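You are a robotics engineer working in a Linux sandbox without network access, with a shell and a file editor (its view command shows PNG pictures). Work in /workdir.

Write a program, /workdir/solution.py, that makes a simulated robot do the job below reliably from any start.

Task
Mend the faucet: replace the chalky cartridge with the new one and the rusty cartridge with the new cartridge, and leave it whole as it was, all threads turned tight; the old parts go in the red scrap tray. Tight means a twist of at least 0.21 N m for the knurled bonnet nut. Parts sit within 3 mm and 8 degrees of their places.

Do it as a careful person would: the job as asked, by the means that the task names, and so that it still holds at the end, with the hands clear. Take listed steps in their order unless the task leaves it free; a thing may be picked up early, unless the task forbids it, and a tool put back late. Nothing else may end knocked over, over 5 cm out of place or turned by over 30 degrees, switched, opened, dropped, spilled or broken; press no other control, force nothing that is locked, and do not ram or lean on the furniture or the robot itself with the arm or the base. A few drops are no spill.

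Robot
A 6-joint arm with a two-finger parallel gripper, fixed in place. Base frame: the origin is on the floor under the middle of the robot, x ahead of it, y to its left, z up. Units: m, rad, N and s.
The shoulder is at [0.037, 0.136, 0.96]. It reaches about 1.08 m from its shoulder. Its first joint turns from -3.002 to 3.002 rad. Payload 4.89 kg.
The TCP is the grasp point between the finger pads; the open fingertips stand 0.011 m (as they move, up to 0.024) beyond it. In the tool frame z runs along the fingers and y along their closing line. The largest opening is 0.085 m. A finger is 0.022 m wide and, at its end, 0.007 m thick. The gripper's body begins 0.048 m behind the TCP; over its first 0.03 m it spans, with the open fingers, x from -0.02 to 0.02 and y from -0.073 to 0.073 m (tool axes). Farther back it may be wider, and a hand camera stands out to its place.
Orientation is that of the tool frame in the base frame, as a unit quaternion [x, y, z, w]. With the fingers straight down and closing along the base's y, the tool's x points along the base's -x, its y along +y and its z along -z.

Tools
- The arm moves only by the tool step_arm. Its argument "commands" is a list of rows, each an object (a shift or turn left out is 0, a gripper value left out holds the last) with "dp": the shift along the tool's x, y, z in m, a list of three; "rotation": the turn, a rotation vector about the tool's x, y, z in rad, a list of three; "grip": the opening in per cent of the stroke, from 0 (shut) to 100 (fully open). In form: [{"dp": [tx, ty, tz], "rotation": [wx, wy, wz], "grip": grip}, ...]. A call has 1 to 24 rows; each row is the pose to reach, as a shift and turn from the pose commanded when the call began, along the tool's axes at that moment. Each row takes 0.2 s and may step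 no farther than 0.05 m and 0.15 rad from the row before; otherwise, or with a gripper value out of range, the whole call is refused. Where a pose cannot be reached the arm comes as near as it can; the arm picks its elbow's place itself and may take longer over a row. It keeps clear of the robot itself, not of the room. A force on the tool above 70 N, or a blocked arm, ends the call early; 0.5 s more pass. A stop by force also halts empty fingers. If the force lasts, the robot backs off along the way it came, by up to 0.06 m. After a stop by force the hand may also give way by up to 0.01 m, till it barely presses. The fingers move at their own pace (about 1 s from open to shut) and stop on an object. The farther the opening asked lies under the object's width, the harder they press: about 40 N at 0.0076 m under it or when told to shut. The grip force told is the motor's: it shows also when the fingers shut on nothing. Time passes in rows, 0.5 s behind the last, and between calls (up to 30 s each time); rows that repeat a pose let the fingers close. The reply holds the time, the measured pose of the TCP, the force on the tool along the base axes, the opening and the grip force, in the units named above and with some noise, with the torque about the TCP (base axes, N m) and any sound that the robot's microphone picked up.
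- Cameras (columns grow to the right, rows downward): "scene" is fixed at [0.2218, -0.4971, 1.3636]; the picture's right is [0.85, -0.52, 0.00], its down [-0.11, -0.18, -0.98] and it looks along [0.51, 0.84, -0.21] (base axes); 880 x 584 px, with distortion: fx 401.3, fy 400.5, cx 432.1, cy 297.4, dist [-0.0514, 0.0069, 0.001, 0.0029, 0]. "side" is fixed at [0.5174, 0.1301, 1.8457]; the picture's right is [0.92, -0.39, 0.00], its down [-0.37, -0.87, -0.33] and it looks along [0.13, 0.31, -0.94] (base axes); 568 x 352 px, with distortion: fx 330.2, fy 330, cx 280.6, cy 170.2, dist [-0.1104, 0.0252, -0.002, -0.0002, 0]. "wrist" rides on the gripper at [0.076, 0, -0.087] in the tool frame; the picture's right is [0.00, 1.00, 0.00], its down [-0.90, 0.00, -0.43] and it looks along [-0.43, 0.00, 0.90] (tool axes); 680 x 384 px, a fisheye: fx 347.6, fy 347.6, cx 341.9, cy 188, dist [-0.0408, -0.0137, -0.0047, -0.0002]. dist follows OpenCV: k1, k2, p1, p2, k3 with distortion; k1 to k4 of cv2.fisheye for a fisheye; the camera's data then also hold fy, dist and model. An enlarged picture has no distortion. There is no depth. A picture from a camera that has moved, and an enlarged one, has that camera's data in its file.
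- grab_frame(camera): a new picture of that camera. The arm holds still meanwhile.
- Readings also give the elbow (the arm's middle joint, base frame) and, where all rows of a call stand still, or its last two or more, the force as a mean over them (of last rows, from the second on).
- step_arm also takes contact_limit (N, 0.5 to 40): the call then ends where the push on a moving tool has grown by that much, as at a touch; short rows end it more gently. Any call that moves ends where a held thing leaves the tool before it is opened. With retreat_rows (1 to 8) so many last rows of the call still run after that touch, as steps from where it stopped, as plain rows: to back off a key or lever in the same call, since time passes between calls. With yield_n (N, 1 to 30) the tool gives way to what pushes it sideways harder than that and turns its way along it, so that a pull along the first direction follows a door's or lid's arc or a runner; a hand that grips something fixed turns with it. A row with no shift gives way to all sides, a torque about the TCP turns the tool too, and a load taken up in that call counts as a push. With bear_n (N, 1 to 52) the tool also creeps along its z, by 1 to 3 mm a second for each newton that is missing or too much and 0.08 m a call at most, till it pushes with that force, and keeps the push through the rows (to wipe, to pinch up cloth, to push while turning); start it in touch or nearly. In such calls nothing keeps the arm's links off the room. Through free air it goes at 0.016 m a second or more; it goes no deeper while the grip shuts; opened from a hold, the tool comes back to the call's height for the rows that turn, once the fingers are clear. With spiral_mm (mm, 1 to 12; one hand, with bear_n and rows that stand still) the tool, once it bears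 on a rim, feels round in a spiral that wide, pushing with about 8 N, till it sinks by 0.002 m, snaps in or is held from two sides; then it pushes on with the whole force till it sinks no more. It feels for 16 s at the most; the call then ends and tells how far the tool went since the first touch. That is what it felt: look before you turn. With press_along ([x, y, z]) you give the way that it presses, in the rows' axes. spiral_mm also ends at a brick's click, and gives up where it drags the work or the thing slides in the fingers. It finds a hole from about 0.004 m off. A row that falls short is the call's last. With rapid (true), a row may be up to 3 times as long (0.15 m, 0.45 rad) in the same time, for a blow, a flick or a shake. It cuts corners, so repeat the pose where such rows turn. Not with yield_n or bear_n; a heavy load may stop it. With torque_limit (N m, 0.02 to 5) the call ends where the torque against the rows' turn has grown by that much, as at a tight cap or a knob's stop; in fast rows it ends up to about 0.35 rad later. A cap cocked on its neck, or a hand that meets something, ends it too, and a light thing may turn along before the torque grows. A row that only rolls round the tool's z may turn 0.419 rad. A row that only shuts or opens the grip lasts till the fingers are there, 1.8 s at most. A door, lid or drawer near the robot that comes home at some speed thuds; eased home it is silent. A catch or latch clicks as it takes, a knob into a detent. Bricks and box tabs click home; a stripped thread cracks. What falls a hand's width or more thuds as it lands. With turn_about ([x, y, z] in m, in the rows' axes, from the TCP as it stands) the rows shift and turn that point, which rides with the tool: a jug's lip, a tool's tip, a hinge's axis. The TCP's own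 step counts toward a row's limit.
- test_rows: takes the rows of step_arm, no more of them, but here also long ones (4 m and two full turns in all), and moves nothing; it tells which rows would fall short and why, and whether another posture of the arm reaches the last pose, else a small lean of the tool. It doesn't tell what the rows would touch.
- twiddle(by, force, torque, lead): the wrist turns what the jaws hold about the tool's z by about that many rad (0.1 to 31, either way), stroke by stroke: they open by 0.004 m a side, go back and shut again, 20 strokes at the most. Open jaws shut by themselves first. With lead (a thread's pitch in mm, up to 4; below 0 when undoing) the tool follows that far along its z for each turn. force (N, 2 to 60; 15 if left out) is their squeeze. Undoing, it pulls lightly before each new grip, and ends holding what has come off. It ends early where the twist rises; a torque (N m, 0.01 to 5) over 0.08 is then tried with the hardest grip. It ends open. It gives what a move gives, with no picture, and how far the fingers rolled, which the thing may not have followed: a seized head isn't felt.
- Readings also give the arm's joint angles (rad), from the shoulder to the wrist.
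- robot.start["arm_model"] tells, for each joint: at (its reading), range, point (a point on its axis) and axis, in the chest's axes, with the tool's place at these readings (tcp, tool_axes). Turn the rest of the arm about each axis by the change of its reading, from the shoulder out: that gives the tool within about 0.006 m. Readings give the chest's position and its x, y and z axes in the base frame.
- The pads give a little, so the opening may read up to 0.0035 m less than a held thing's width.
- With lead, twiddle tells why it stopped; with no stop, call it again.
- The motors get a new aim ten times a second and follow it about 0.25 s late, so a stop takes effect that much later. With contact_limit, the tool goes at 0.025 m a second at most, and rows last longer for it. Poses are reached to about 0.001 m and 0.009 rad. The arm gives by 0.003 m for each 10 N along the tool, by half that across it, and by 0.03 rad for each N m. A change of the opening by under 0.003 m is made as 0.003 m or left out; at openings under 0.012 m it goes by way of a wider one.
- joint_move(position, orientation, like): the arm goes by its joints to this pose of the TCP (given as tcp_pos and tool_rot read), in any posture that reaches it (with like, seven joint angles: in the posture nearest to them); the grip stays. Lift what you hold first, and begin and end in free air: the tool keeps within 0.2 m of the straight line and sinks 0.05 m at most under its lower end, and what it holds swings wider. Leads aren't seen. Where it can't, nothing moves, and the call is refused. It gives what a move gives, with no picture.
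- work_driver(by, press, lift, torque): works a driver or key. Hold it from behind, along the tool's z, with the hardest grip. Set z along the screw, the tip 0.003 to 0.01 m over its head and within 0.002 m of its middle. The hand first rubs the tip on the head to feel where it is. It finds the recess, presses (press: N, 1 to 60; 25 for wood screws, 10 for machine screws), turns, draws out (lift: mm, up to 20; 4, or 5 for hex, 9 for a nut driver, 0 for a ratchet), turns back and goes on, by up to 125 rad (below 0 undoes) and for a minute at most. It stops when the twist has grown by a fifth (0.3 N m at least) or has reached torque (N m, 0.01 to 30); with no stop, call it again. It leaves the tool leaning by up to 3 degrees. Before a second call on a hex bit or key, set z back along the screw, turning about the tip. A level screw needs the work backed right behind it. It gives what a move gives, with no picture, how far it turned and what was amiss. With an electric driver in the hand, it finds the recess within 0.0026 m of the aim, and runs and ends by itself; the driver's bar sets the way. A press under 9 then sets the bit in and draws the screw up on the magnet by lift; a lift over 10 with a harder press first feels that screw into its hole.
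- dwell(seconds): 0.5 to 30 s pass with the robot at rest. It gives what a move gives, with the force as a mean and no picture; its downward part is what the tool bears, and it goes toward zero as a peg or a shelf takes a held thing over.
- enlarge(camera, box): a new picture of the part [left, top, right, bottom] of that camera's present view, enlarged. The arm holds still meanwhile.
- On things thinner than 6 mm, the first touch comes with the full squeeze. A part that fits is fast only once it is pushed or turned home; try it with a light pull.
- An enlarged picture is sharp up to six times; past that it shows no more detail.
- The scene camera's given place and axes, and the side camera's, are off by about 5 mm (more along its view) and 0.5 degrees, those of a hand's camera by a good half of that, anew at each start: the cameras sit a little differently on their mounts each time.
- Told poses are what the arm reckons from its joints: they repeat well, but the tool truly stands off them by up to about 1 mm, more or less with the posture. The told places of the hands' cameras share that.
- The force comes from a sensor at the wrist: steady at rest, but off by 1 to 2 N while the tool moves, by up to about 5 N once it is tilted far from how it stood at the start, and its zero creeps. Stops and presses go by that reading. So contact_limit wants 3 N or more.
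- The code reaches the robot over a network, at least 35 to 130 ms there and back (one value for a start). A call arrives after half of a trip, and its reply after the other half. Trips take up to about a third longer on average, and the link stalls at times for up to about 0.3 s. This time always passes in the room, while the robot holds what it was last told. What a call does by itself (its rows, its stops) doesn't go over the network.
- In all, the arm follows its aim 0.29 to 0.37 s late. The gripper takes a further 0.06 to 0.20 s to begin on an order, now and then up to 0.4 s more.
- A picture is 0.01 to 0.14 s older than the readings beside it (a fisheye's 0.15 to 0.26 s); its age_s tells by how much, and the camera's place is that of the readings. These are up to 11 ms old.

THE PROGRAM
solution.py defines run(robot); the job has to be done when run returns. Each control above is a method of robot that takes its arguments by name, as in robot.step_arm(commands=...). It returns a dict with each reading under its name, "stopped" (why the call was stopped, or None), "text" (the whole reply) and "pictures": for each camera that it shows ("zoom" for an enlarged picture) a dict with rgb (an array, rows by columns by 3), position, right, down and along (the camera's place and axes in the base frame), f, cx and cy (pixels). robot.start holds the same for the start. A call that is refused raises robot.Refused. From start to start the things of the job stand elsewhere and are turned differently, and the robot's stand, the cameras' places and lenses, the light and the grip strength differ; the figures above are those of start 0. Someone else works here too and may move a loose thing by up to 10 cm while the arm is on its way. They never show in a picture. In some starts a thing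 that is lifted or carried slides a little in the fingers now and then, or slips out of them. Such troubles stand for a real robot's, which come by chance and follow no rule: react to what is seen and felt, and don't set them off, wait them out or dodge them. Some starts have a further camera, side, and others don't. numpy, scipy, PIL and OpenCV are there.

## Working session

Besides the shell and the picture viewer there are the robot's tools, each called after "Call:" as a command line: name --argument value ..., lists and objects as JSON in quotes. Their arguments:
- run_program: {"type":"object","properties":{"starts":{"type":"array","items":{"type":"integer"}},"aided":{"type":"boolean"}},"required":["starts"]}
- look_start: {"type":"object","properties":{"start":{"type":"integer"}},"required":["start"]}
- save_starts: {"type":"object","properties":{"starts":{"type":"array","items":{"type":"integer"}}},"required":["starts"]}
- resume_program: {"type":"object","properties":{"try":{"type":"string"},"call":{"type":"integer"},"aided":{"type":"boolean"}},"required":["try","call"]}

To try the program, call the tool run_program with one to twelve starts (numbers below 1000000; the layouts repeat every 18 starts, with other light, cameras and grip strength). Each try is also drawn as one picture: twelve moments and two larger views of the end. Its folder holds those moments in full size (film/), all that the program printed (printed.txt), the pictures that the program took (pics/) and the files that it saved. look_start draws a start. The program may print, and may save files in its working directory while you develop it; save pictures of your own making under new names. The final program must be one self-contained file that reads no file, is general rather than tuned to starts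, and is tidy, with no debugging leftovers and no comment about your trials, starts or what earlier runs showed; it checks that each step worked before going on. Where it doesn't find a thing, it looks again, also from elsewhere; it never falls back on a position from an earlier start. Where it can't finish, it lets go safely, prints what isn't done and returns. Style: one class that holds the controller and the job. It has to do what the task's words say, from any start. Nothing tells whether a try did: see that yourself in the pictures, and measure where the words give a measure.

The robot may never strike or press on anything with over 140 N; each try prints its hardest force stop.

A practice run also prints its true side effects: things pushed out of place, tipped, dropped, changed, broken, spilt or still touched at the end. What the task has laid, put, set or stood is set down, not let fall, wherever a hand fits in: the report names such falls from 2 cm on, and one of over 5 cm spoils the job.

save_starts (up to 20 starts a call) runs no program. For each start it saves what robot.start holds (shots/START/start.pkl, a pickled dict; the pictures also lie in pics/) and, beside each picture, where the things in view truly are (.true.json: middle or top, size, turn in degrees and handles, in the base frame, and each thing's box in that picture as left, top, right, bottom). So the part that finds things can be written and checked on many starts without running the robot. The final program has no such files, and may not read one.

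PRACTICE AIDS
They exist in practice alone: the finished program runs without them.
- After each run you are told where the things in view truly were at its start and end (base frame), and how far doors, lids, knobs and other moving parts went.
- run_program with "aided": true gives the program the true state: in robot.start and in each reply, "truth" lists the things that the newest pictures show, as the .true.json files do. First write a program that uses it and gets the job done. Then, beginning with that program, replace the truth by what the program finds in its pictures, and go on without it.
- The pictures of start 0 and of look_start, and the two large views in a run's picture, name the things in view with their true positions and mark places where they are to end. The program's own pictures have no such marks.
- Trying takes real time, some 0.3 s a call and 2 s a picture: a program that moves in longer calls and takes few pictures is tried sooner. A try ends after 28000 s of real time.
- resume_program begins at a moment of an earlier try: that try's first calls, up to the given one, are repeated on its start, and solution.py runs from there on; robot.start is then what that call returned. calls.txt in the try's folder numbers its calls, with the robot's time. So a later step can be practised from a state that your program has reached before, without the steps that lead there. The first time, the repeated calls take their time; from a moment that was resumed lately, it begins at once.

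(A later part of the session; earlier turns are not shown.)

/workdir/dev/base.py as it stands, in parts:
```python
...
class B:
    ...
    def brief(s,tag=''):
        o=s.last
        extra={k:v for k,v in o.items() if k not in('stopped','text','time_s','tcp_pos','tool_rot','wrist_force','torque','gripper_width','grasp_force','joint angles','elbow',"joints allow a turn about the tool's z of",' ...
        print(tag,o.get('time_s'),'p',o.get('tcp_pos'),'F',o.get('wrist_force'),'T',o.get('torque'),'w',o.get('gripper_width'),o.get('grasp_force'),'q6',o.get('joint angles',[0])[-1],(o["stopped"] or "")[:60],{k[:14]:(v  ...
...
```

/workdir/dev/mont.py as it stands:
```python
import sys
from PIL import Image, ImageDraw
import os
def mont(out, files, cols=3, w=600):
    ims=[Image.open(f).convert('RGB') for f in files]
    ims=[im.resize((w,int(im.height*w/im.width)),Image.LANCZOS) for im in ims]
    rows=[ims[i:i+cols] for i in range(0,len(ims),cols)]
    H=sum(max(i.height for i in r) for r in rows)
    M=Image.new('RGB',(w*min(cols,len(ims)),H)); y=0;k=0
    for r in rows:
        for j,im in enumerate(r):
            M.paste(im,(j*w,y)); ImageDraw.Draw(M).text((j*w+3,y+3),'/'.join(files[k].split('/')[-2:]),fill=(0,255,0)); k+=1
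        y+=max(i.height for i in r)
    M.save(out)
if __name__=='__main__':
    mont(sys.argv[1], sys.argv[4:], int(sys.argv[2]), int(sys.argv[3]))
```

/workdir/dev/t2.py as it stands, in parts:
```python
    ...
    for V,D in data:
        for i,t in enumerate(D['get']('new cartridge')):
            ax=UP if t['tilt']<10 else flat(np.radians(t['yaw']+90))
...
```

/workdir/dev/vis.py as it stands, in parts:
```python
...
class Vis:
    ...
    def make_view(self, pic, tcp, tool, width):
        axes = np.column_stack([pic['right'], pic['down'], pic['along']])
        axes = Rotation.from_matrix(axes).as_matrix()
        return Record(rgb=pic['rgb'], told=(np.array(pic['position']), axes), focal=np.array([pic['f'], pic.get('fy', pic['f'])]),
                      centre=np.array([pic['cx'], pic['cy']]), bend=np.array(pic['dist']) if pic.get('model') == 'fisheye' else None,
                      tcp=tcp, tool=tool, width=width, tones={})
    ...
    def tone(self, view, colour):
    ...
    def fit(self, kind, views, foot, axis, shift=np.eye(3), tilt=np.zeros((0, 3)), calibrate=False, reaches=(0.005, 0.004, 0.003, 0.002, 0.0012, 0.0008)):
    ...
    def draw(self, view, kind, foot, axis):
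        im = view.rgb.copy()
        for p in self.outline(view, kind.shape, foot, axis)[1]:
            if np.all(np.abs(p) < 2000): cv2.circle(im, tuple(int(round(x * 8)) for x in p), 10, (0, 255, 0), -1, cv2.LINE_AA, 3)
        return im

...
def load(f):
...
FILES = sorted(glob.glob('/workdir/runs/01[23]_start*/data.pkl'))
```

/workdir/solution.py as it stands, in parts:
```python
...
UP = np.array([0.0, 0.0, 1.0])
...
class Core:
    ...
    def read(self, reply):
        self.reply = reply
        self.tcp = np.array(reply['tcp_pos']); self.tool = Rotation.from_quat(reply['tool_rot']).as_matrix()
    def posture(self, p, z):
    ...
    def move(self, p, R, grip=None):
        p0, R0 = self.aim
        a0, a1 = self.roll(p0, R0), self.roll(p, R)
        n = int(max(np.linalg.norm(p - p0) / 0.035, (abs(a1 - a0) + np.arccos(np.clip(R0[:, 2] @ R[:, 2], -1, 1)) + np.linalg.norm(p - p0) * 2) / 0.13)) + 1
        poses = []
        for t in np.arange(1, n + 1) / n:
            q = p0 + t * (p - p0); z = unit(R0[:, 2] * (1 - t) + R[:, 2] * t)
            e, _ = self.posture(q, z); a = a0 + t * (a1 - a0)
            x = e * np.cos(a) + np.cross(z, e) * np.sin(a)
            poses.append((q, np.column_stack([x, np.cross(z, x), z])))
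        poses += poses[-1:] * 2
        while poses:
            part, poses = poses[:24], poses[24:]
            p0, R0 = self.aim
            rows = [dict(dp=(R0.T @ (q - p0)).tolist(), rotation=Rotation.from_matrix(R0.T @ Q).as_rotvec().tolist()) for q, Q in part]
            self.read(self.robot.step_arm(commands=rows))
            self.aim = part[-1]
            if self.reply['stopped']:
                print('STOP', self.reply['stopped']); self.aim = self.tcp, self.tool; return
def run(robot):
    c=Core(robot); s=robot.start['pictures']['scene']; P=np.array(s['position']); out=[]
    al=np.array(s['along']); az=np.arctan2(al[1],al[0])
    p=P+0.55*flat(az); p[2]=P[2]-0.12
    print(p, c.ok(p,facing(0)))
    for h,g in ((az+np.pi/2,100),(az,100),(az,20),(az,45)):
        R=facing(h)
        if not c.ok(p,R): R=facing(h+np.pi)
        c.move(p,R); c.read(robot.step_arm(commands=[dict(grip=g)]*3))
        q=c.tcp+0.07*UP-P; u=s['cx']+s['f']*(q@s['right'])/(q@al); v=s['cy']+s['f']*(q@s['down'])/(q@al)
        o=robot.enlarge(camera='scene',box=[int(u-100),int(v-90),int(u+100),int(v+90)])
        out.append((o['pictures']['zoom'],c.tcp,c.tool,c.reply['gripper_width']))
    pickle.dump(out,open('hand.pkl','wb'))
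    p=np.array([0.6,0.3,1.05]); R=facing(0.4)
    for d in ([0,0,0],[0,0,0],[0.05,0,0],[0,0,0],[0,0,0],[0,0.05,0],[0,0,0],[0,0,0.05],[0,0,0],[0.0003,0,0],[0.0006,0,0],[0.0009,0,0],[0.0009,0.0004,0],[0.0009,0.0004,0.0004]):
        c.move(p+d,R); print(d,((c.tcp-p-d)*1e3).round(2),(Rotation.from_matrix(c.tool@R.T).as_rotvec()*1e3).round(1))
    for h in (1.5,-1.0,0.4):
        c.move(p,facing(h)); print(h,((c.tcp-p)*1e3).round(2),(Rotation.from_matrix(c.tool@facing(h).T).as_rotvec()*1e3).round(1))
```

View /workdir/pics/m.png

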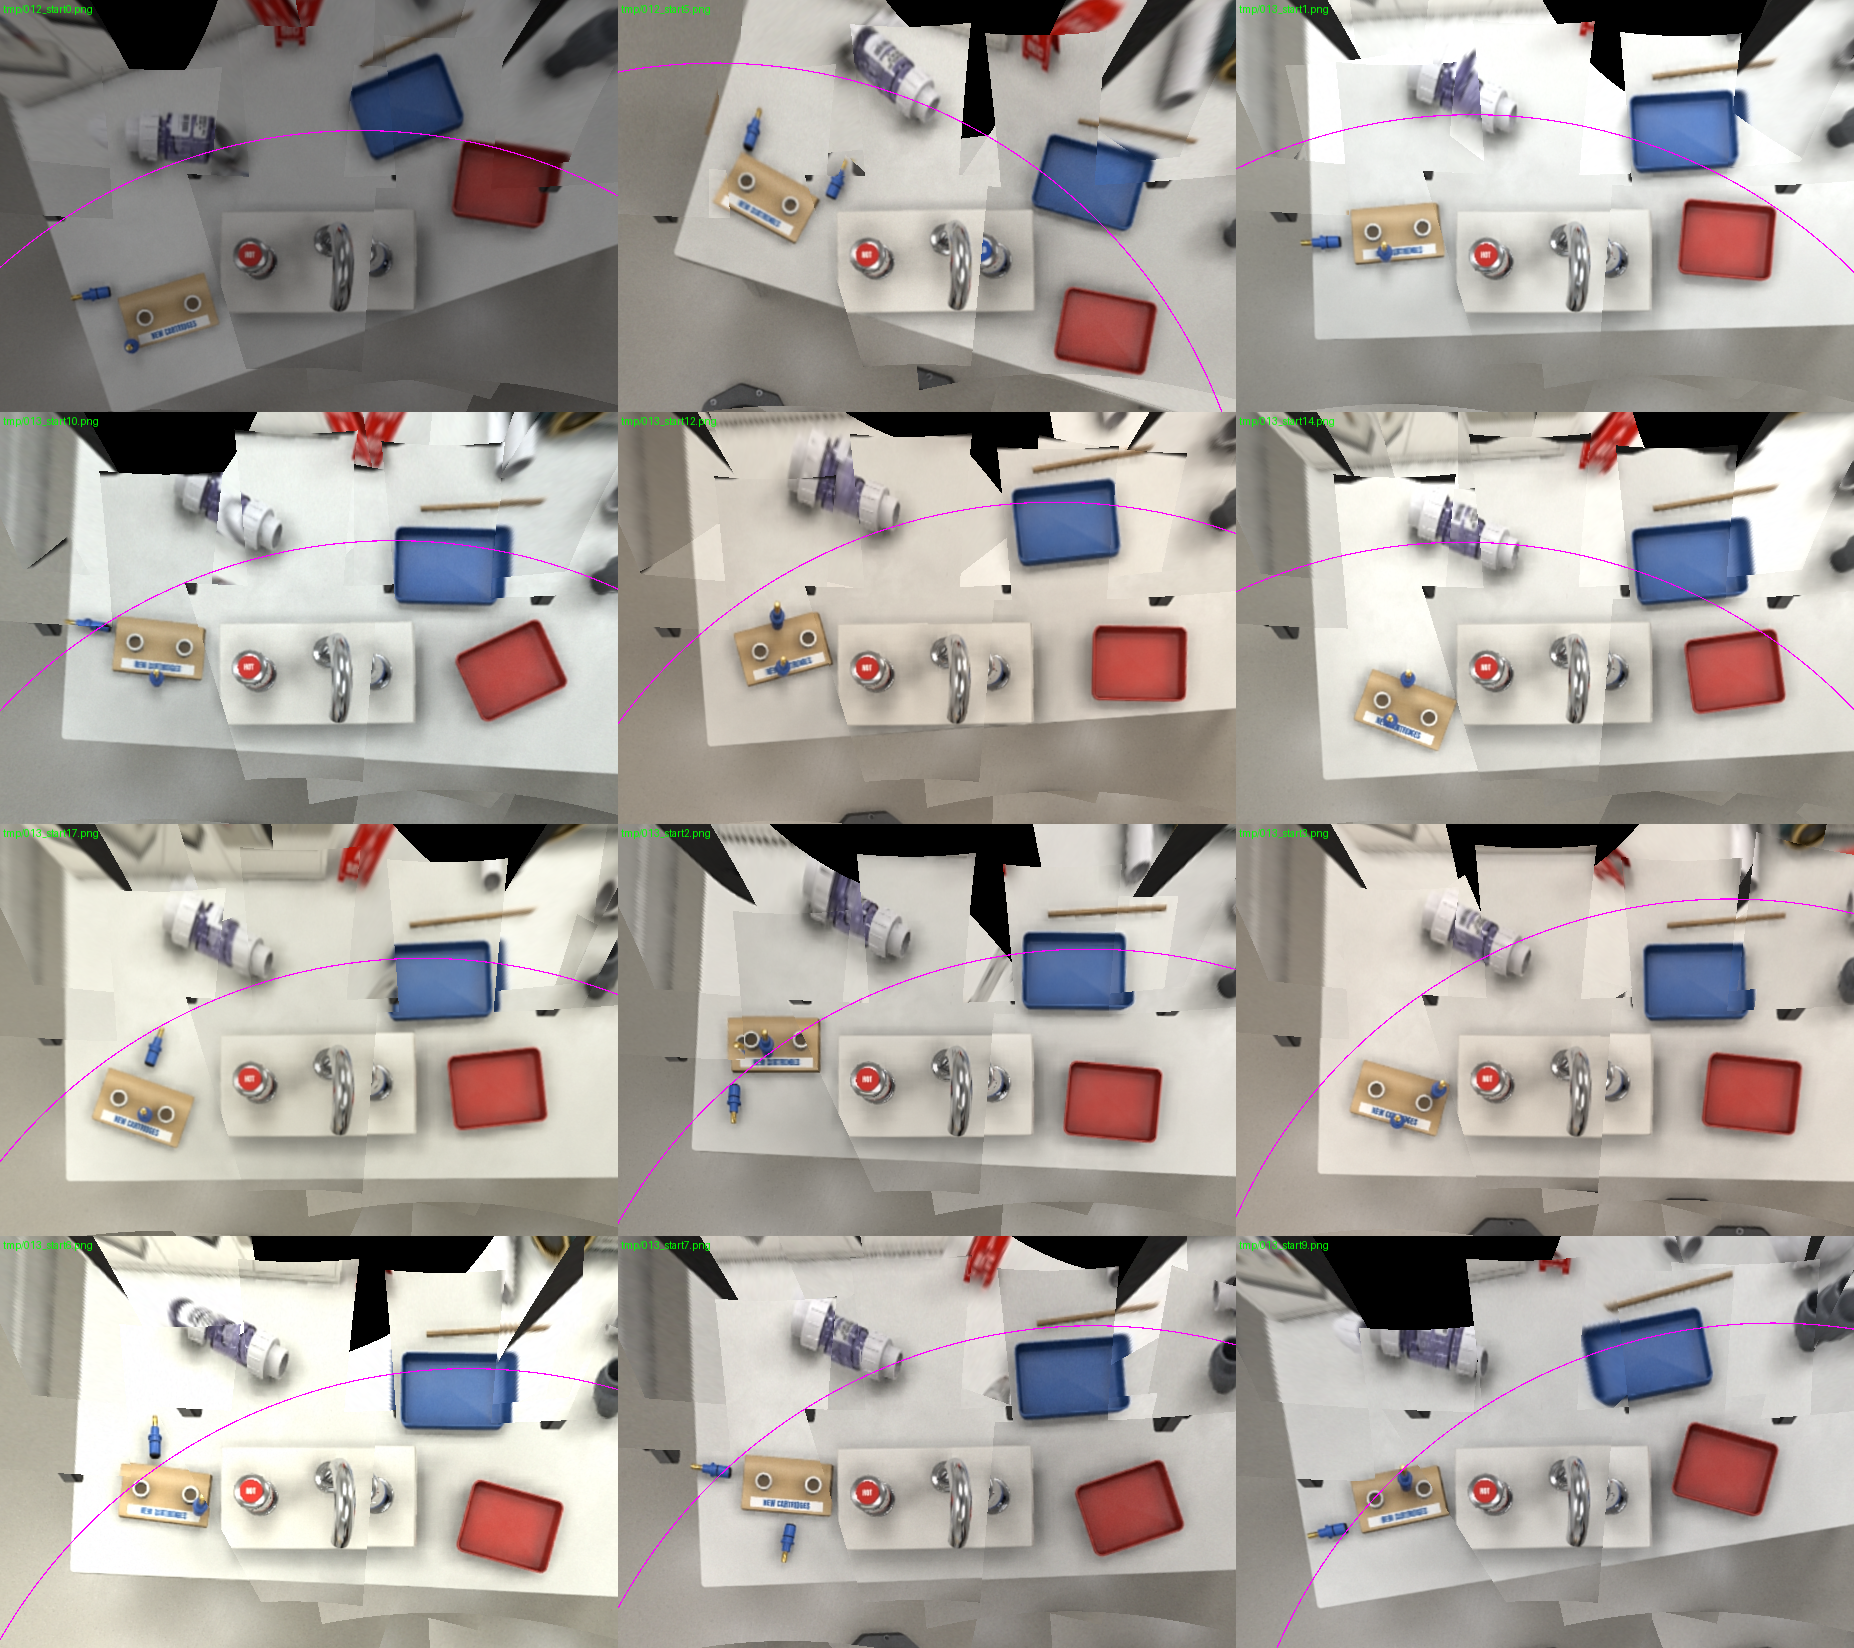

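```bash
cd /workdir/dev && sed -n '/^def run/,$p' ../runs/009_start1/solution.py | head -50; cat > t5.py <<'E'
from vis import *
from t2 import dimrows
from PIL import Image
from mont import mont
V,D=load(FILES[2]); V.mount=pickle.load(open('mounts.pkl','rb'))[2]
def view(f,w=0.06):
    o=pickle.load(open('/workdir/runs/'+f+'.pkl','rb')); p=list(o['pictures'].values())[0]
    ax=np.column_stack([p['right'],p['down'],p['along']]); C=np.array([[0,1,0],[-0.902,0,-0.431],[-0.431,0,0.902]]).T
    tool=ax@np.linalg.inv(C); tcp=np.array(p['position'])-tool@[0.0765,0,-0.0877]
    return V.make_view(p,tcp,tool,w)
hot,cold=(np.array(D['get'](n)[0]['centre']) for n in('hot handle','cold handle'))
def nut(r=0.0165,t=0.017): return Record(colour='brass',height=0.017,shape=[(0,t,r,1),(t,0.026,0.0067,0)])
def sleeve(r=0.0122,ri=0.010,lo=0.003): return Record(colour='brass',height=0.029,shape=[(lo,0.029,r,1),(0.029,0.02905,ri,0)])
ims=[]
for f,K,p,z,w in [('004_start1/cold_topz',nut(),cold,0.845,.06),('004_start1/hot_topz',nut(),hot,0.845,.06),('009_start1/t4',nut(),hot,0.845,.033),('009_start1/nutheld',nut(),hot,0.895,.033),('008_start1/borez',sleeve(),hot,0.824,.03),('008_start1/bore2z',sleeve(),hot,0.824,.03)]:
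    v=view(f,w); p=p.copy(); p[2]=z
    if 'held' in f: p=v.tcp-0.026*UP
    r=V.fit(K,[v],p,UP); r2=V.fit(K,[v],p,UP,shift=np.eye(3)[:2]); print(f,(r[0]-p)*1e3,r[2],(r2[0]-p)*1e3,r2[2])
    ims.append(V.draw(v,K,*r2[:2])); t=V.tone(v,'brass'); ims.append(np.uint8(np.clip(t*255,0,255)))
fs=[]
for i,im in enumerate(ims): Image.fromarray(im).save(f'/tmp/{i}.png'); fs.append(f'/tmp/{i}.png')
mont('/workdir/pics/m.png',fs,4,450)
E
python3 t5.py
```

```text
def run(robot):
    b=B(robot)
    yaw=np.radians(43)
    u=np.array([np.cos(yaw),np.sin(yaw),0]); v=np.array([np.sin(yaw),-np.cos(yaw),0])
    H=np.array([0.5752,0.4225,0])
    Z=lambda z: np.array([0,0,z])
    b.move(H+Z(0.884),down(yaw)); b.grip(0.05); b.move(H+Z(0.93))
    P=np.array([0.5383,0.3877,0])
    b.move(P+Z(0.93)); b.move(P+Z(0.87)); b.move(P+Z(0.847),step=0.005); b.grip(0.0); b.brief('nut')
    b.move(P+Z(0.93)); o=b.pic('nutheld','wrist',[260,170,420,330]); b.tr(o,('bonnet',))
    b.move(H+Z(0.93),down(yaw+1.5)); b.move(H+Z(0.92)); b.move(H+Z(0.888),step=0.003,contact_limit=4); b.brief('over')
    for i in range(1,24):
        b.move(H+Z(0.888-0.001*i)); b.brief('push')
        if b.last['wrist_force'][2]>5 or b.last['stopped']: break
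    o=b.pic('on','wrist',[260,170,420,330]); b.tr(o,('bonnet',))
    z=b.p[2]; a=yaw+1.5
    for i in range(1,9):
        a-=0.4; z-=0.4*0.0015/6.283
        b.move(H+Z(z),down(a),rstep=0.41); b.brief('turn')
    o=b.pic('on2','wrist',[260,170,420,330]); b.tr(o,('bonnet',))
    for k in range(6):
        zz=b.meas()[0][2]
        b.move(H+Z(zz)); b.grip(0.046)
        a+=5.0 if k else 4.2
        for j in range(3): b.move(H+Z(zz),down(a-(2-j)*1.4),rstep=0.41)
        b.grip(0.0); b.brief('regrip')
        z=zz
        done=False
        for i in range(10):
            a-=0.5; z-=0.5*0.0015/6.283
            b.move(H+Z(z),down(a),rstep=0.1,torque_limit=0.15); b.brief('turn')
            if b.last['stopped'] or abs(b.last['torque'][2])>0.15: done=True;break
        o=b.pic('t%d'%k,'wrist',[260,170,420,330]); b.tr(o,('bonnet',))
        if done: break
004_start1/cold_topz [ 0.6975  0.1372 -2.1266] 0.6731866 [-0.0888 -0.6381  0.    ] 0.63583773
004_start1/hot_topz [ 0.4724  0.4074 -2.1178] 0.67303044 [-0.2543 -0.427   0.    ] 0.6159584
009_start1/t4 [ 0.765   0.5195 -1.5137] 0.50071734 [0.0289 1.5672 0.    ] 0.516552
009_start1/nutheld [ 2.6002  2.1623 -0.3374] 0.5003665 [2.3909 1.9635 0.    ] 0.50580883
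008_start1/borez [-2.2035 -2.1551  5.4322] 0.6774135 [0.4675 0.6333 0.    ] 0.44785675
008_start1/bore2z [-0.3183 -0.2587  6.8548] 0.7343074 [-0.3175 -0.2614  0.    ] 0.5040866
```

View /workdir/pics/m.png

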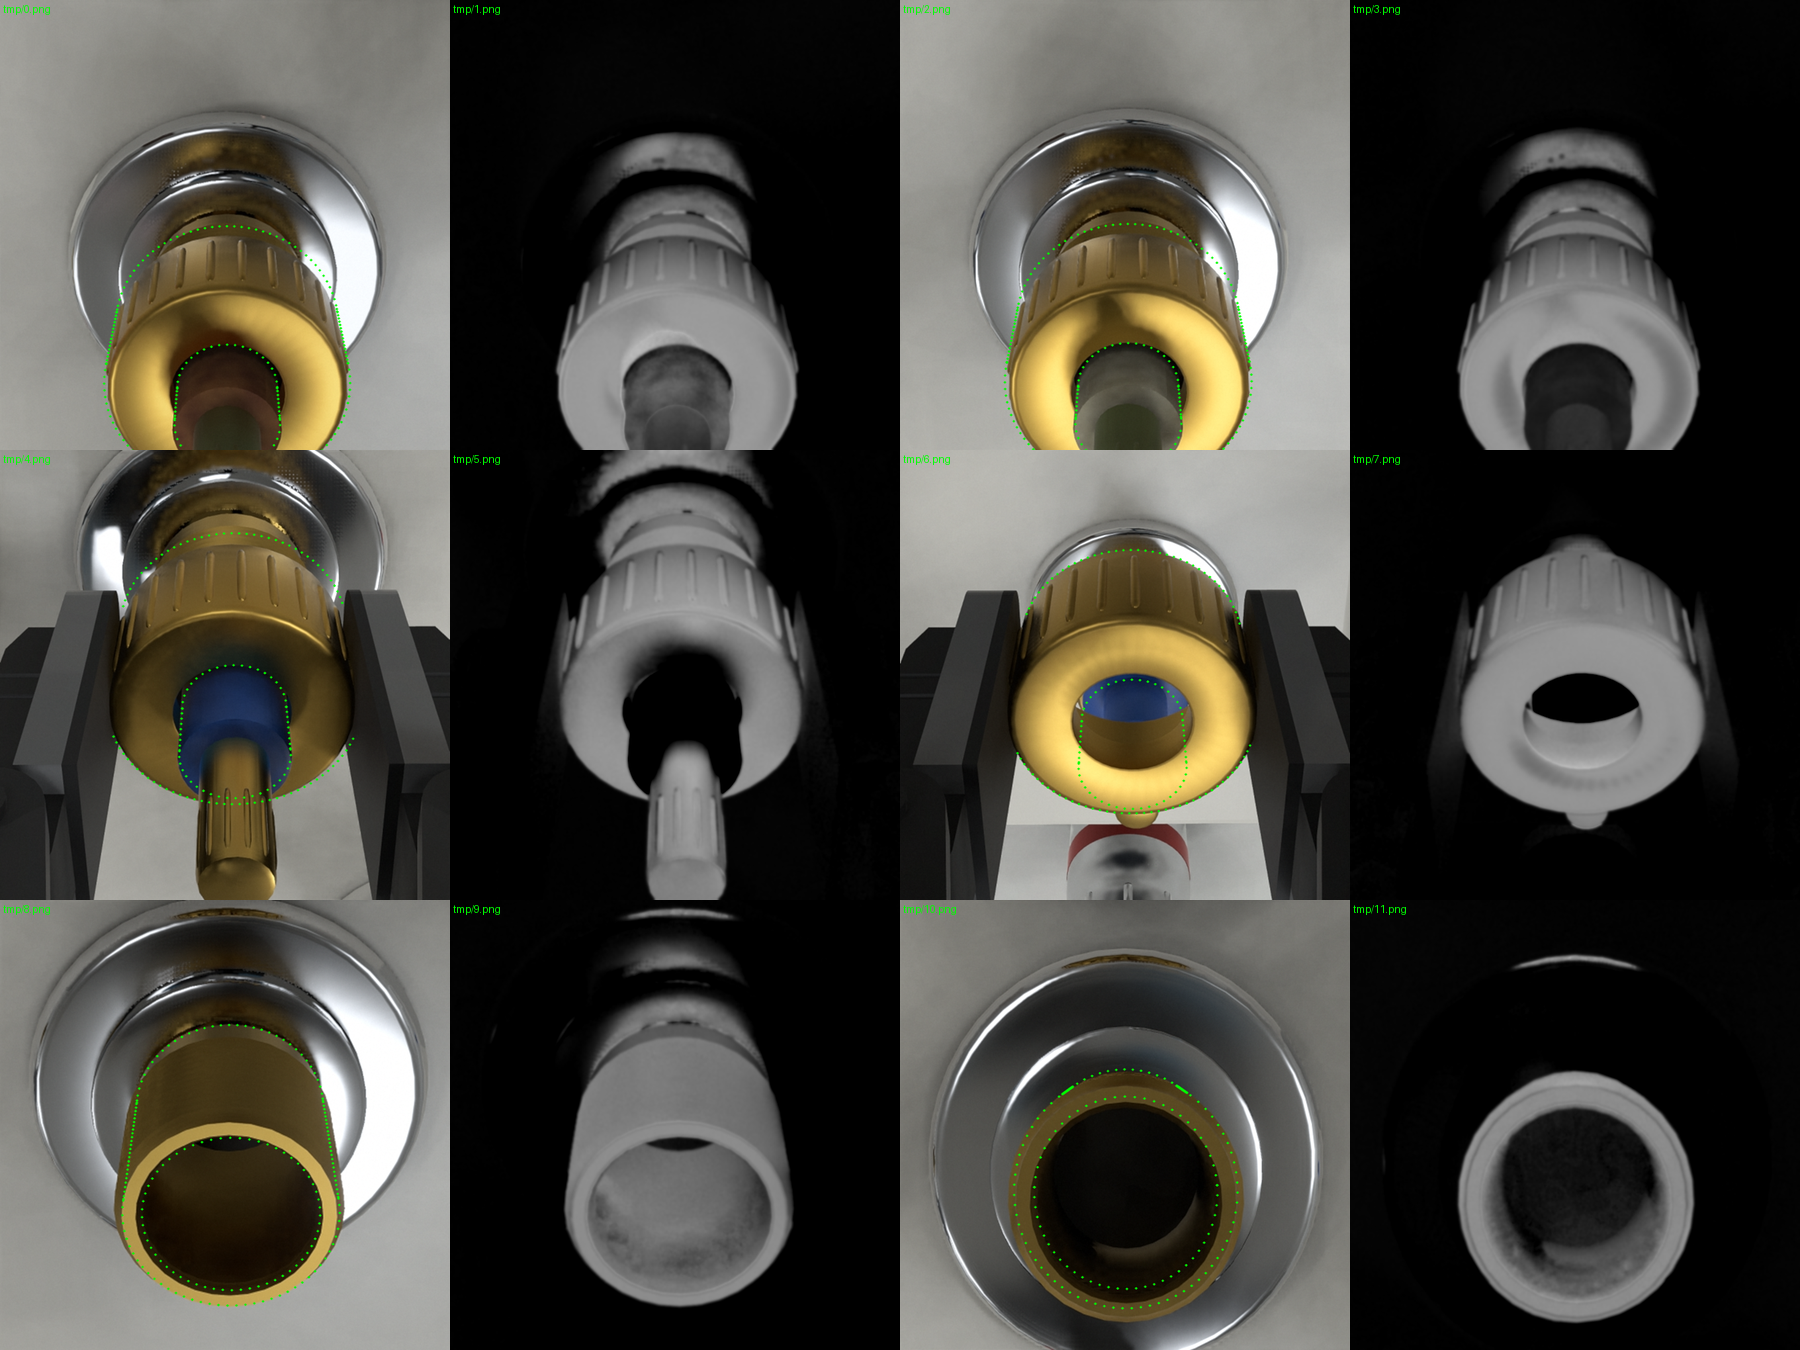

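```bash
cd /workdir/dev && df -h /workdir | tail -1 && cat > main.py <<'E'
"""Change both cartridges of a two-handle faucet, guided by the hand camera and the wrist force."""

from types import SimpleNamespace as Record

import cv2
import numpy as np
from scipy import ndimage
from scipy.spatial.transform import Rotation

UP = np.array([0.0, 0.0, 1.0])
SPACE, PLANE, FIXED = np.eye(3), np.eye(3)[:2], np.zeros((0, 3))

# A part is a stack of drums (low, high, radius, surface), measured from its foot along its axis.
# "tips" is how near to the foot the fingertips may come, "bite" how far they pass the point gripped,
# "lying" the slope of the axis of a part on its side.
PAINT, PLAIN, HOLE = 1, 0, -1
HANDLE = dict(
    height=0.071, radius=0.0215, width=0.0435, tips=0.036, bite=0.012, lying=0.0,
    shape=[(0, 0.0204, 0.0215, PLAIN), (0.0204, 0.030, 0.0215, PAINT), (0.030, 0.065, 0.0215, PLAIN),
           (0.065, 0.0703, 0.018, PLAIN), (0.0703, 0.071, 0.0134, PAINT)])
NUT = dict(
    height=0.017, radius=0.0165, width=0.033, tips=0.003, bite=0.005, lying=0.0,
    shape=[(0, 0.017, 0.016, PAINT), (0, 0.015, 0.013, HOLE), (0.015, 0.017, 0.0075, HOLE)])
NEW_CARTRIDGE = dict(
    height=0.064, radius=0.0114, width=0.0137, tips=0.0345, bite=0.005, lying=0.08,
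    shape=[(0, 0.0031, 0.0085, PLAIN), (0.0031, 0.0205, 0.0093, PAINT), (0.0205, 0.0224, 0.0094, PLAIN),
           (0.0224, 0.0292, 0.0093, PAINT), (0.0292, 0.032, 0.0114, PAINT), (0.032, 0.046, 0.0067, PAINT),
           (0.046, 0.064, 0.0041, PLAIN)])
OLD_CARTRIDGE = dict(
    NEW_CARTRIDGE,
    shape=[(0, 0.0031, 0.0085, PLAIN), (0.0031, 0.0292, 0.0093, PAINT), (0.0292, 0.032, 0.0114, PAINT),
           (0.032, 0.046, 0.0067, PAINT), (0.046, 0.064, 0.0041, PAINT)])
VALVE = dict(
    height=0.029, radius=0.013, lying=0.0,
    shape=[(0.003, 0.0275, 0.013, PAINT), (0.0275, 0.029, 0.0122, PAINT), (0.029, 0.02905, 0.0103, PLAIN)])

# The faucet; heights count from the seat, where the feet of cartridge and handle rest.
VALVE_SPACING = 0.204
DECK_HALF_SIZE = (0.16, 0.075)
DECK, TABLE, SPOUT = -0.0045, -0.0645, 0.116
TRAY_FLOOR = TABLE + 0.004
NUT_TIGHT, NUT_LOOSE = 0.0203, 0.0265
LEAD = 0.0015 / (2 * np.pi)
TIGHT_ENOUGH, TIGHT_AIM = 0.25, 0.31

REACH, ROLL_LIMIT, STROKE = 0.81, 3.0, 2.75
STIFFNESS = 3000.0
HOVER = 0.06
CELL = 0.004
CLUTTER_HEIGHT = 0.06
GOOD_FIT = 0.5
TRIES = 14


class FaucetJob:
    """The job, with the arm's controller and the measuring that it needs.

    A pose of the hand is a place and a rotation matrix ("tool"); a pose of a part is a foot and an axis.
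    Whatever goes wrong raises RuntimeError, and the step in hand is then begun again with a fresh look.
    """

    def __init__(self, robot):
        self.robot = robot
        self.read(robot.start)
        self.aim = self.tcp, self.tool
        self.rests = 1
        self.shoulder = np.array(robot.start["chest position"]) + [0.06, 0.0, 0.0]
        self.mount = np.zeros(6)
        self.cast = np.ones(3)
        self.lens = self.make_view(robot.start["pictures"]["wrist"])
        self.valves, self.parts, self.spares = [], [], []
        self.held = None
        self.seat = self.grid = self.smooth = None

    # ------------------------------------------------------------------ the job

    def run(self):
        steps = [("find the faucet", self.find_faucet, ()), ("find the new cartridges", self.find_spares, ())]
        for index, (side, worn) in enumerate((("hot", "chalky"), ("cold", "rusty"))):
            steps += [(goal, step, (index,)) for goal, step in (
                (f"take off the {side} handle", self.take_off_handle),
                (f"take off the {side} nut", self.take_off_nut),
                (f"put the {worn} cartridge in the scrap tray", self.scrap_cartridge),
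                (f"fit the new {side} cartridge", self.fit_cartridge),
                (f"put on and tighten the {side} nut", self.fit_nut),
                (f"put on the {side} handle", self.fit_handle))]
        while steps and self.carry_out(*steps[0]):
            steps.pop(0)
        self.recover(rise=0.15)
        print("Not done: " + "; ".join(goal for goal, _, _ in steps) if steps else "The faucet is mended.")

    def carry_out(self, goal, step, indices):
        """Repeat a step, which looks and then acts, until its look shows that the goal is met."""
        for _ in range(TRIES):
            try:
                if step(*(self.valves[index] for index in indices)):
                    return True
            except (RuntimeError, self.robot.Refused) as trouble:
                print(f"Trying again to {goal}: {trouble}")
                self.recover()
        return False

    def recover(self, rise=0.05):
        """Set down what is still held, open the hand and draw it back."""
        for action in (self.drop_off, lambda: self.draw_back(rise)):
            try:
                action()
            except (RuntimeError, self.robot.Refused) as trouble:
                print(f"While backing off: {trouble}")

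    def find_faucet(self):
        hot = self.make_part(HANDLE, "hot handle", "red", 0.12)
        cold = self.make_part(HANDLE, "cold handle", "blue", 0.12)
        start = self.lens.tcp
        for swing in (0.0, 0.6, -0.6, 1.2, -1.2):
            heading = self.bearing(start) + swing
            self.travel(0.6 * self.flat(heading) + (start[2] + 0.08) * UP, self.facing(heading, -0.25))
            if self.spot_handles(hot, cold):
                break
        else:
            raise RuntimeError("no faucet in view")
        self.calibrate(hot, cold)
        self.seat = (hot.foot[2] + cold.foot[2]) / 2
        self.valves, self.parts = [], []
        for handle, side, worn, strength in ((hot, "hot", "chalky", 0.09), (cold, "cold", "rusty", 0.15)):
            valve = self.make_part(VALVE, f"{side} valve", "brass", 0.3, handle.foot)
            valve.handle, valve.new = handle, None
            valve.nut = self.make_part(NUT, f"{side} nut", "brass", 0.3, handle.foot + NUT_TIGHT * UP)
            valve.old = self.make_part(OLD_CARTRIDGE, f"{worn} cartridge", "brass", strength, handle.foot)
            valve.mapped = valve.sighted = valve.tight = valve.snapped = False
            valve.turned = 0.0
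            self.valves.append(valve)
            self.parts += [valve, handle, valve.nut, valve.old]
        steps = np.arange(-0.6, 0.6, CELL)
        self.grid = np.stack(np.meshgrid(steps, steps, 0.0, indexing="ij"), -1)[:, :, 0] + self.frame()[0]
        self.smooth = np.zeros(self.grid.shape[:2], bool)
        return True

    def find_spares(self):
        while len(self.spares) < 2:
            middle, along, _ = self.frame()
            spare = self.make_part(NEW_CARTRIDGE, "new cartridge", "blue", 0.15, middle - 0.25 * along)
            self.search(spare)
            self.spares.append(spare)
            self.parts.append(spare)
        self.spares.sort(key=lambda spare: -spare.axis[2])
        return True

    def take_off_handle(self, valve):
        handle = valve.handle
        if not valve.mapped:
            self.map_table(valve)
        grasp = self.locate(handle)
        if self.span(self.middle(handle) - valve.foot) > 0.09 or self.top(handle) < self.seat + 0.02:
            return True
        if self.rides(handle, valve):
            self.centre(valve, handle)
        self.pick(handle, grasp)
        self.lift(limit=40)
        self.park([TABLE])
        return False

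    def take_off_nut(self, valve):
        nut = valve.nut
        grasp = self.locate(nut)
        if self.span(self.middle(nut) - valve.foot) > 0.02:
            return True
        self.pick(nut, grasp)
        if self.rides(nut, valve):
            self.unscrew(valve)
        self.lift()
        self.park([DECK])
        return False

    def scrap_cartridge(self, valve):
        old = valve.old
        if not valve.sighted:
            self.sight_valve(valve, empty=False)
        grasp = self.plan_grasp(old) if self.rides(old, valve) else self.locate(old)
        self.pick(old, grasp)
        self.lift(limit=40)
        self.put_in_tray()
        valve.sighted = False
        return True

    def fit_cartridge(self, valve):
        valve.new = spare = valve.new or self.spares.pop(0)
        if not valve.sighted and not self.rides(spare, valve):
            self.sight_valve(valve)
        grasp = self.locate(spare, turning=True)
        if self.rides(spare, valve) and abs(spare.foot[2] - self.seat) < 0.002:
            self.centre(valve, spare)
            return True
        if not self.upright(spare):
            self.turn_up(spare, grasp)
            return False
        self.pick(spare, grasp)
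        self.lift()
        valve.sighted = False
        self.set_on(valve, 0.0, entry=VALVE["height"], force=10)
        return False

    def fit_nut(self, valve):
        nut = valve.nut
        grasp = self.locate(nut, turning=True)
        if self.rides(nut, valve):
            if valve.tight:
                return True
            self.tighten(valve)
        elif self.upright(nut):
            self.pick(nut, grasp)
            self.lift()
            self.set_on(valve, NUT_LOOSE, entry=NEW_CARTRIDGE["height"], force=3, slack=0.007)
        else:
            self.turn_up(nut, grasp)
        return False

    def fit_handle(self, valve):
        handle = valve.handle
        grasp = self.locate(handle, turning=True)
        if self.rides(handle, valve):
            if valve.snapped:
                return True
            self.press_home(valve)
        elif self.upright(handle):
            self.pick(handle, grasp)
            self.lift()
            self.set_on(valve, 0.0, entry=NEW_CARTRIDGE["height"], force=8, slack=0.005)
        else:
            self.turn_up(handle, grasp)
        return False

    # ------------------------------------------------------------------ threads and push fits

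    def unscrew(self, valve):
        """Turn the gripped nut back stroke by stroke until it follows a light pull."""
        nut = valve.nut
        free = self.force[2]
        for _ in range(10):
            self.screw(-STROKE - self.roll(*self.aim))
            nut.foot = nut.foot + (self.aim[0] - self.grasp_place(nut, self.aim[1]))[2] * UP
            if self.yields_to_pull(free, 0.0025):
                return
            self.regrip(STROKE)
        raise RuntimeError("the nut does not come off")

    def tighten(self, valve):
        """Run the nut down with a grip that slips at the seat, then draw it up to the torque."""
        nut = valve.nut
        nut.foot = valve.foot + (NUT_LOOSE - min(valve.turned * LEAD, NUT_LOOSE - NUT_TIGHT)) * UP
        tool = self.facing(self.bearing(valve.foot))
        self.move(self.grasp_place(nut, tool) + 0.03 * UP, tool)
        self.approach(self.grasp_place(nut, tool), tool)
        light = nut.width - 0.003
        self.regrip(0.0, light)
        self.regrip(-np.pi / 2, light)
        free, slack = self.regrip(-STROKE, light)
        while slack - self.torque[2] < 0.1:
            if valve.turned > 45:
                valve.turned = 0.0
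                raise RuntimeError("the nut does not take its thread")
            if self.roll(*self.aim) > STROKE - 0.2:
                free, slack = self.regrip(-STROKE, light)
            self.press(free, 4.0, tolerance=2.0)
            angle = min(1.4, STROKE - self.roll(*self.aim))
            self.screw(angle)
            valve.turned += angle
            self.last_twist = self.torque[2] - slack
            if abs(self.torque[2] - slack) > 0.1:
                break
        _, slack = self.regrip(-1.0)
        twist = 0.0
        for _ in range(40):
            self.screw(0.04)
            twist = max(twist, abs(self.torque[2] - slack))
            if twist > TIGHT_AIM:
                break
        self.release(nut)
        if twist < TIGHT_ENOUGH:
            raise RuntimeError("the nut is not tight")
        nut.foot = valve.foot + NUT_TIGHT * UP
        valve.tight = True

    def screw(self, angle):
        """Roll the hand about its own axis and follow the thread's lead."""
        place, tool = self.aim
        if self.push(place - angle * LEAD * UP, self.spin(-angle * UP) @ tool, turn=0.14):
            raise RuntimeError("turning the nut was stopped")

    def regrip(self, roll, width=0.0):
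        """Take the nut anew at this roll of the wrist; tell the force and twist of the free hand."""
        place = np.append(self.aim[0][:2], self.tcp[2])
        self.push(place, self.aim[1])
        self.grip(NUT["width"] + 0.014)
        tool = self.aim[1] @ self.spin((roll - self.roll(*self.aim)) * UP)
        self.move(place, tool, turn=0.4, shift=False)
        zero = self.force[2], self.torque[2]
        self.grip(width)
        if abs(self.width - NUT["width"]) > 0.004:
            raise RuntimeError("the nut is not between the fingers")
        return zero

    def yields_to_pull(self, free, distance):
        """Whether the gripped thing follows a short pull; if not, the hand goes back."""
        place, tool = self.aim
        self.push(self.tcp + distance * UP, tool, step=0.001)
        if free - self.force[2] < 0.35 * STIFFNESS * distance:
            return True
        self.push(place, tool)
        return False

    def press_home(self, valve):
        """Press the cap with the shut fingertips, then try the handle with a light pull."""
        handle = valve.handle
        tool = self.facing(self.bearing(valve.foot))
        cap = self.top(handle) + self.tip_reach(0.0)
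        place = np.append(valve.foot[:2], cap + 0.006)
        self.move(place + 0.01 * UP, tool)
        self.grip(0.0)
        self.move(place, tool)
        self.send([self.aim] * 12, bear_n=40)
        self.aim, self.rests = (self.tcp, self.tool), 0
        self.move(place + 0.02 * UP, tool)
        handle.foot, handle.axis = valve.foot.copy(), UP
        self.pick(handle, (self.grasp_place(handle, tool), tool))
        valve.snapped = not self.yields_to_pull(self.force[2], 0.0018)
        self.release(handle)

    # ------------------------------------------------------------------ taking and placing

    def pick(self, part, grasp):
        place, tool = grasp
        self.grip(part.width + 0.016)
        if np.linalg.norm(self.tcp - place) > HOVER + 0.02:
            self.travel(place - HOVER * tool[:, 2], tool)
        self.approach(place, tool)
        self.grip(0.0)
        if abs(self.width - part.width) > 0.0035:
            raise RuntimeError(f"missed the {part.name}")
        foot = (part.foot - self.tcp) @ self.tool
        axis = part.axis @ self.tool * [1, 0, 1]
        self.held, part.hold = part, (foot * [1, 0, 1], self.unit(axis))

    def approach(self, place, tool):
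        """Go along the fingers to a grasp, ready to stop at a touch."""
        self.move(place - 0.03 * tool[:, 2], tool)
        if self.push(place, tool, step=0.005, contact_limit=6):
            raise RuntimeError("the fingers met something")
        self.settle(place, tool)

    def lift(self, limit=12):
        """Raise the held part straight up until it is clear of what is under it."""
        place, tool = self.aim
        rise = 0.008 - min(self.gap(place + self.load() @ tool.T, self.relief(self.held)), 0.0)
        stopped = self.push(place + rise * UP, tool, step=0.003, contact_limit=limit)
        self.check_held()
        if stopped:
            part, self.held = self.held, None
            self.press(0.0, 0.0)
            self.release(part)
            raise RuntimeError(f"the {part.name} is stuck")

    def release(self, part):
        self.held = None
        self.grip(part.width + 0.016)

    def check_held(self):
        """Keep the held part's place up to date, and notice when it has left the fingers."""
        part = self.held
        if part is not None:
            part.foot, part.axis = self.tcp + self.tool @ part.hold[0], self.tool @ part.hold[1]
            if self.width < 0.005:
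                self.held = None
                raise RuntimeError(f"the {part.name} slipped out")

    def measure_hold(self):
        """See how the part lies in the fingers now."""
        part = self.held
        view = self.shoot(self.middle(part), 0.6 * part.height + 0.015)
        closing = self.tool[:, 1]
        fits = []
        for slide, tip in ((0, 0), (0.005, 0), (0, 0.25), (0, -0.25), (0.006, 0.2), (0.006, -0.2), (0.012, 0)):
            turn = self.spin(tip * closing)
            pivot = self.tcp + 0.015 * self.tool[:, 2]
            foot = pivot + turn @ (part.foot - pivot) - slide * UP
            fits.append(self.fit(part, [view], foot, turn @ part.axis, tilt=closing[None]))
            if fits[-1].quality > 0.75:
                break
        best = max(fits, key=lambda fit: fit.quality)
        self.last_hold = best
        if best.quality > 0.4:
            part.hold = (best.foot - self.tcp) @ self.tool * [1, 0, 1], best.axis @ self.tool
            self.check_held()
        return view

    def align(self, foot, axis, tool):
        """The hand's pose, nearest to this tool, that gives the held part this foot and axis."""
        hold_foot, hold_axis = self.held.hold
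        tool = self.swing(tool @ hold_axis, axis) @ tool
        return foot - tool @ hold_foot, tool

    def set_on(self, valve, height, entry, force, slack=0.002):
        """Lower the held part onto the valve; it first meets the valve with its foot at entry."""
        part = self.held
        _, _, tool = self.plan_placing([valve.foot + height * UP], UP, wary=False)
        above = valve.foot + (entry + 0.015) * UP
        self.travel(*self.align(above, UP, tool))
        view = self.measure_hold()
        if part is valve.handle:
            tool = self.turned_within_limit(self.aim[0], self.tool, -self.cap_turn(part, view))
        self.move(*self.align(above, UP, tool))
        place, tool = self.align(valve.foot + height * UP, UP, tool)
        self.settle(place + (entry - height + 0.004) * UP, tool)
        free = self.force[2]
        self.push(place - 0.003 * UP, tool, step=0.0015, contact_limit=4)
        self.check_held()
        if self.tcp[2] > place[2] + slack + 0.002:
            self.send([self.aim] * 3, bear_n=10, spiral_mm=4, press_along=(-UP @ self.aim[1]).tolist())
            self.aim, self.rests = (self.tcp, self.tool), 0
        self.press(free, force)
        self.press(free, 1.0)
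        self.check_held()
        if self.tcp[2] > place[2] + slack:
            self.push(place + (entry - height + 0.015) * UP, tool, step=0.003)
            raise RuntimeError(f"the {part.name} does not go on")
        self.release(part)
        part.foot, part.axis = valve.foot + height * UP, UP

    def park(self, levels, axis=None, tool=None, accept=None):
        """Set the held part down on a free spot of the table or the deck, by default as it lay."""
        part = self.held
        if axis is None:
            axis = self.resting_axis(part, part.axis)
        spots = self.free_spots(part, axis, levels)
        self.set_down(*self.plan_placing(spots, axis, tool=tool, accept=accept))

    def set_down(self, foot, axis, tool, measure=True):
        part = self.held
        self.travel(*self.align(foot + 0.025 * UP, axis, tool))
        if measure:
            self.measure_hold()
            self.move(*self.align(foot + 0.025 * UP, axis, tool))
        place, tool = self.align(foot, axis, tool)
        free = self.force[2]
        touched = self.push(place + 0.004 * UP, tool, step=0.003, contact_limit=4)
        touched = touched or self.push(place - 0.008 * UP, tool, step=0.0007, contact_limit=3.5)
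        self.check_held()
        if not touched or self.tcp[2] > place[2] + (0.005 if measure else 0.015):
            raise RuntimeError(f"no ground under the {part.name} where it was expected")
        self.press(free, 1.0)
        self.release(part)
        part.foot, part.axis = np.append(part.foot[:2], foot[2]), axis

    def turn_up(self, part, grasp):
        """Bring a part a quarter turn nearer to upright, or else to where that can be done."""
        turnable = self.turns_with(part, grasp[1])
        self.pick(part, grasp)
        self.lift()
        if not turnable:
            self.park([TABLE], accept=lambda foot, axis: self.turnable_at(part, foot, axis))
        elif part.axis[2] > -0.7:
            self.park([TABLE, DECK], UP)
        else:
            level = self.unit(self.tool[:, 2] * [-1, -1, 0])
            self.park([TABLE], self.resting_axis(part, -level))

    def put_in_tray(self):
        part = self.held
        axis = self.resting_axis(part, part.axis)
        middle, along, back = self.frame()
        for right, behind in ((0.3, 0.0), (0.3, 0.1), (0.3, -0.12), (0.45, 0.0), (-0.3, 0.0), (0.0, 0.25)):
            spots = self.tray_spots(part, axis, self.overview(middle + right * along + (behind - 0.1) * back))
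            if len(spots):
                return self.set_down(*self.plan_placing(spots, axis, wary=False), measure=False)
        raise RuntimeError("no scrap tray in view")

    def drop_off(self):
        """Park a part that is still in the hand."""
        self.check_held()
        if self.held is not None:
            self.lift()
            self.map_table()
            self.park([TABLE, DECK])

    def draw_back(self, rise):
        if self.held is not None:
            self.push(self.aim[0] - 0.2 * UP, self.aim[1], step=0.003, contact_limit=4)
            self.held = None
        self.grip(min(self.width + 0.016, 0.085))
        place, tool = self.aim
        self.move(self.within_reach(place + rise * UP, tool[:, 2]), tool)

    # ------------------------------------------------------------------ planning

    def plan_grasp(self, part, turning=False, relief=None):
        """The best clear grasp; with turning, one that lets a part that is not upright be turned."""
        relief = self.relief(part) if relief is None else relief
        leans, headings = np.meshgrid([1e-4, 0.13, 0.26, 0.39, 0.5], np.arange(24) * np.pi / 12)
        leans, headings = np.tile(leans.ravel(), 2), np.tile(headings.ravel(), 2) + self.bearing(part.foot)
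        z = np.sin(leans)[:, None] * self.flat(headings) - np.cos(leans)[:, None] * UP
        y = self.unit(np.cross(z, part.axis)) * np.repeat([1, -1], len(z) // 2)[:, None]
        tools = np.stack([np.cross(y, z), y, z], -1)
        places = self.grasp_place(part, tools)
        usable = self.reaches(places - HOVER * z, tools) & self.reaches(places + 0.02 * UP, tools)
        costs = 0.5 * np.abs(y[:, 2]) + 0.04 * np.abs(self.roll(places, tools))
        if turning and not self.upright(part):
            costs += np.where(self.turns_with(part, tools), 0.6 - np.abs(z @ part.axis) * 0.5, 2.0 + leans)
        else:
            costs += leans
        for back in (0.0, 0.03):
            usable, costs = self.weigh_room(places - back * z, tools, part.width + 0.016, relief, usable, costs)
        if not usable.any():
            raise RuntimeError(f"no way to grasp the {part.name}")
        best = np.where(usable, costs, np.inf).argmin()
        return places[best], tools[best]

    def grasp_place(self, part, tool):
        z = tool[..., 2]
        along = np.abs(z @ part.axis)[..., None]
        height = part.tips + part.bite * along + 0.011 * np.sqrt(np.maximum(1 - along ** 2, 0))
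        if part.axis[2] < -0.7:
            height = part.height - height
        return part.foot + height * part.axis + (part.bite - self.tip_reach(part.width)) * z

    @staticmethod
    def turns_with(part, tool):
        """Whether the hand still points downward enough after a quarter turn of the part."""
        if part.axis[2] < -0.7:
            return tool[..., 2] @ part.axis < 0.93
        return tool[..., 2] @ part.axis < -0.35

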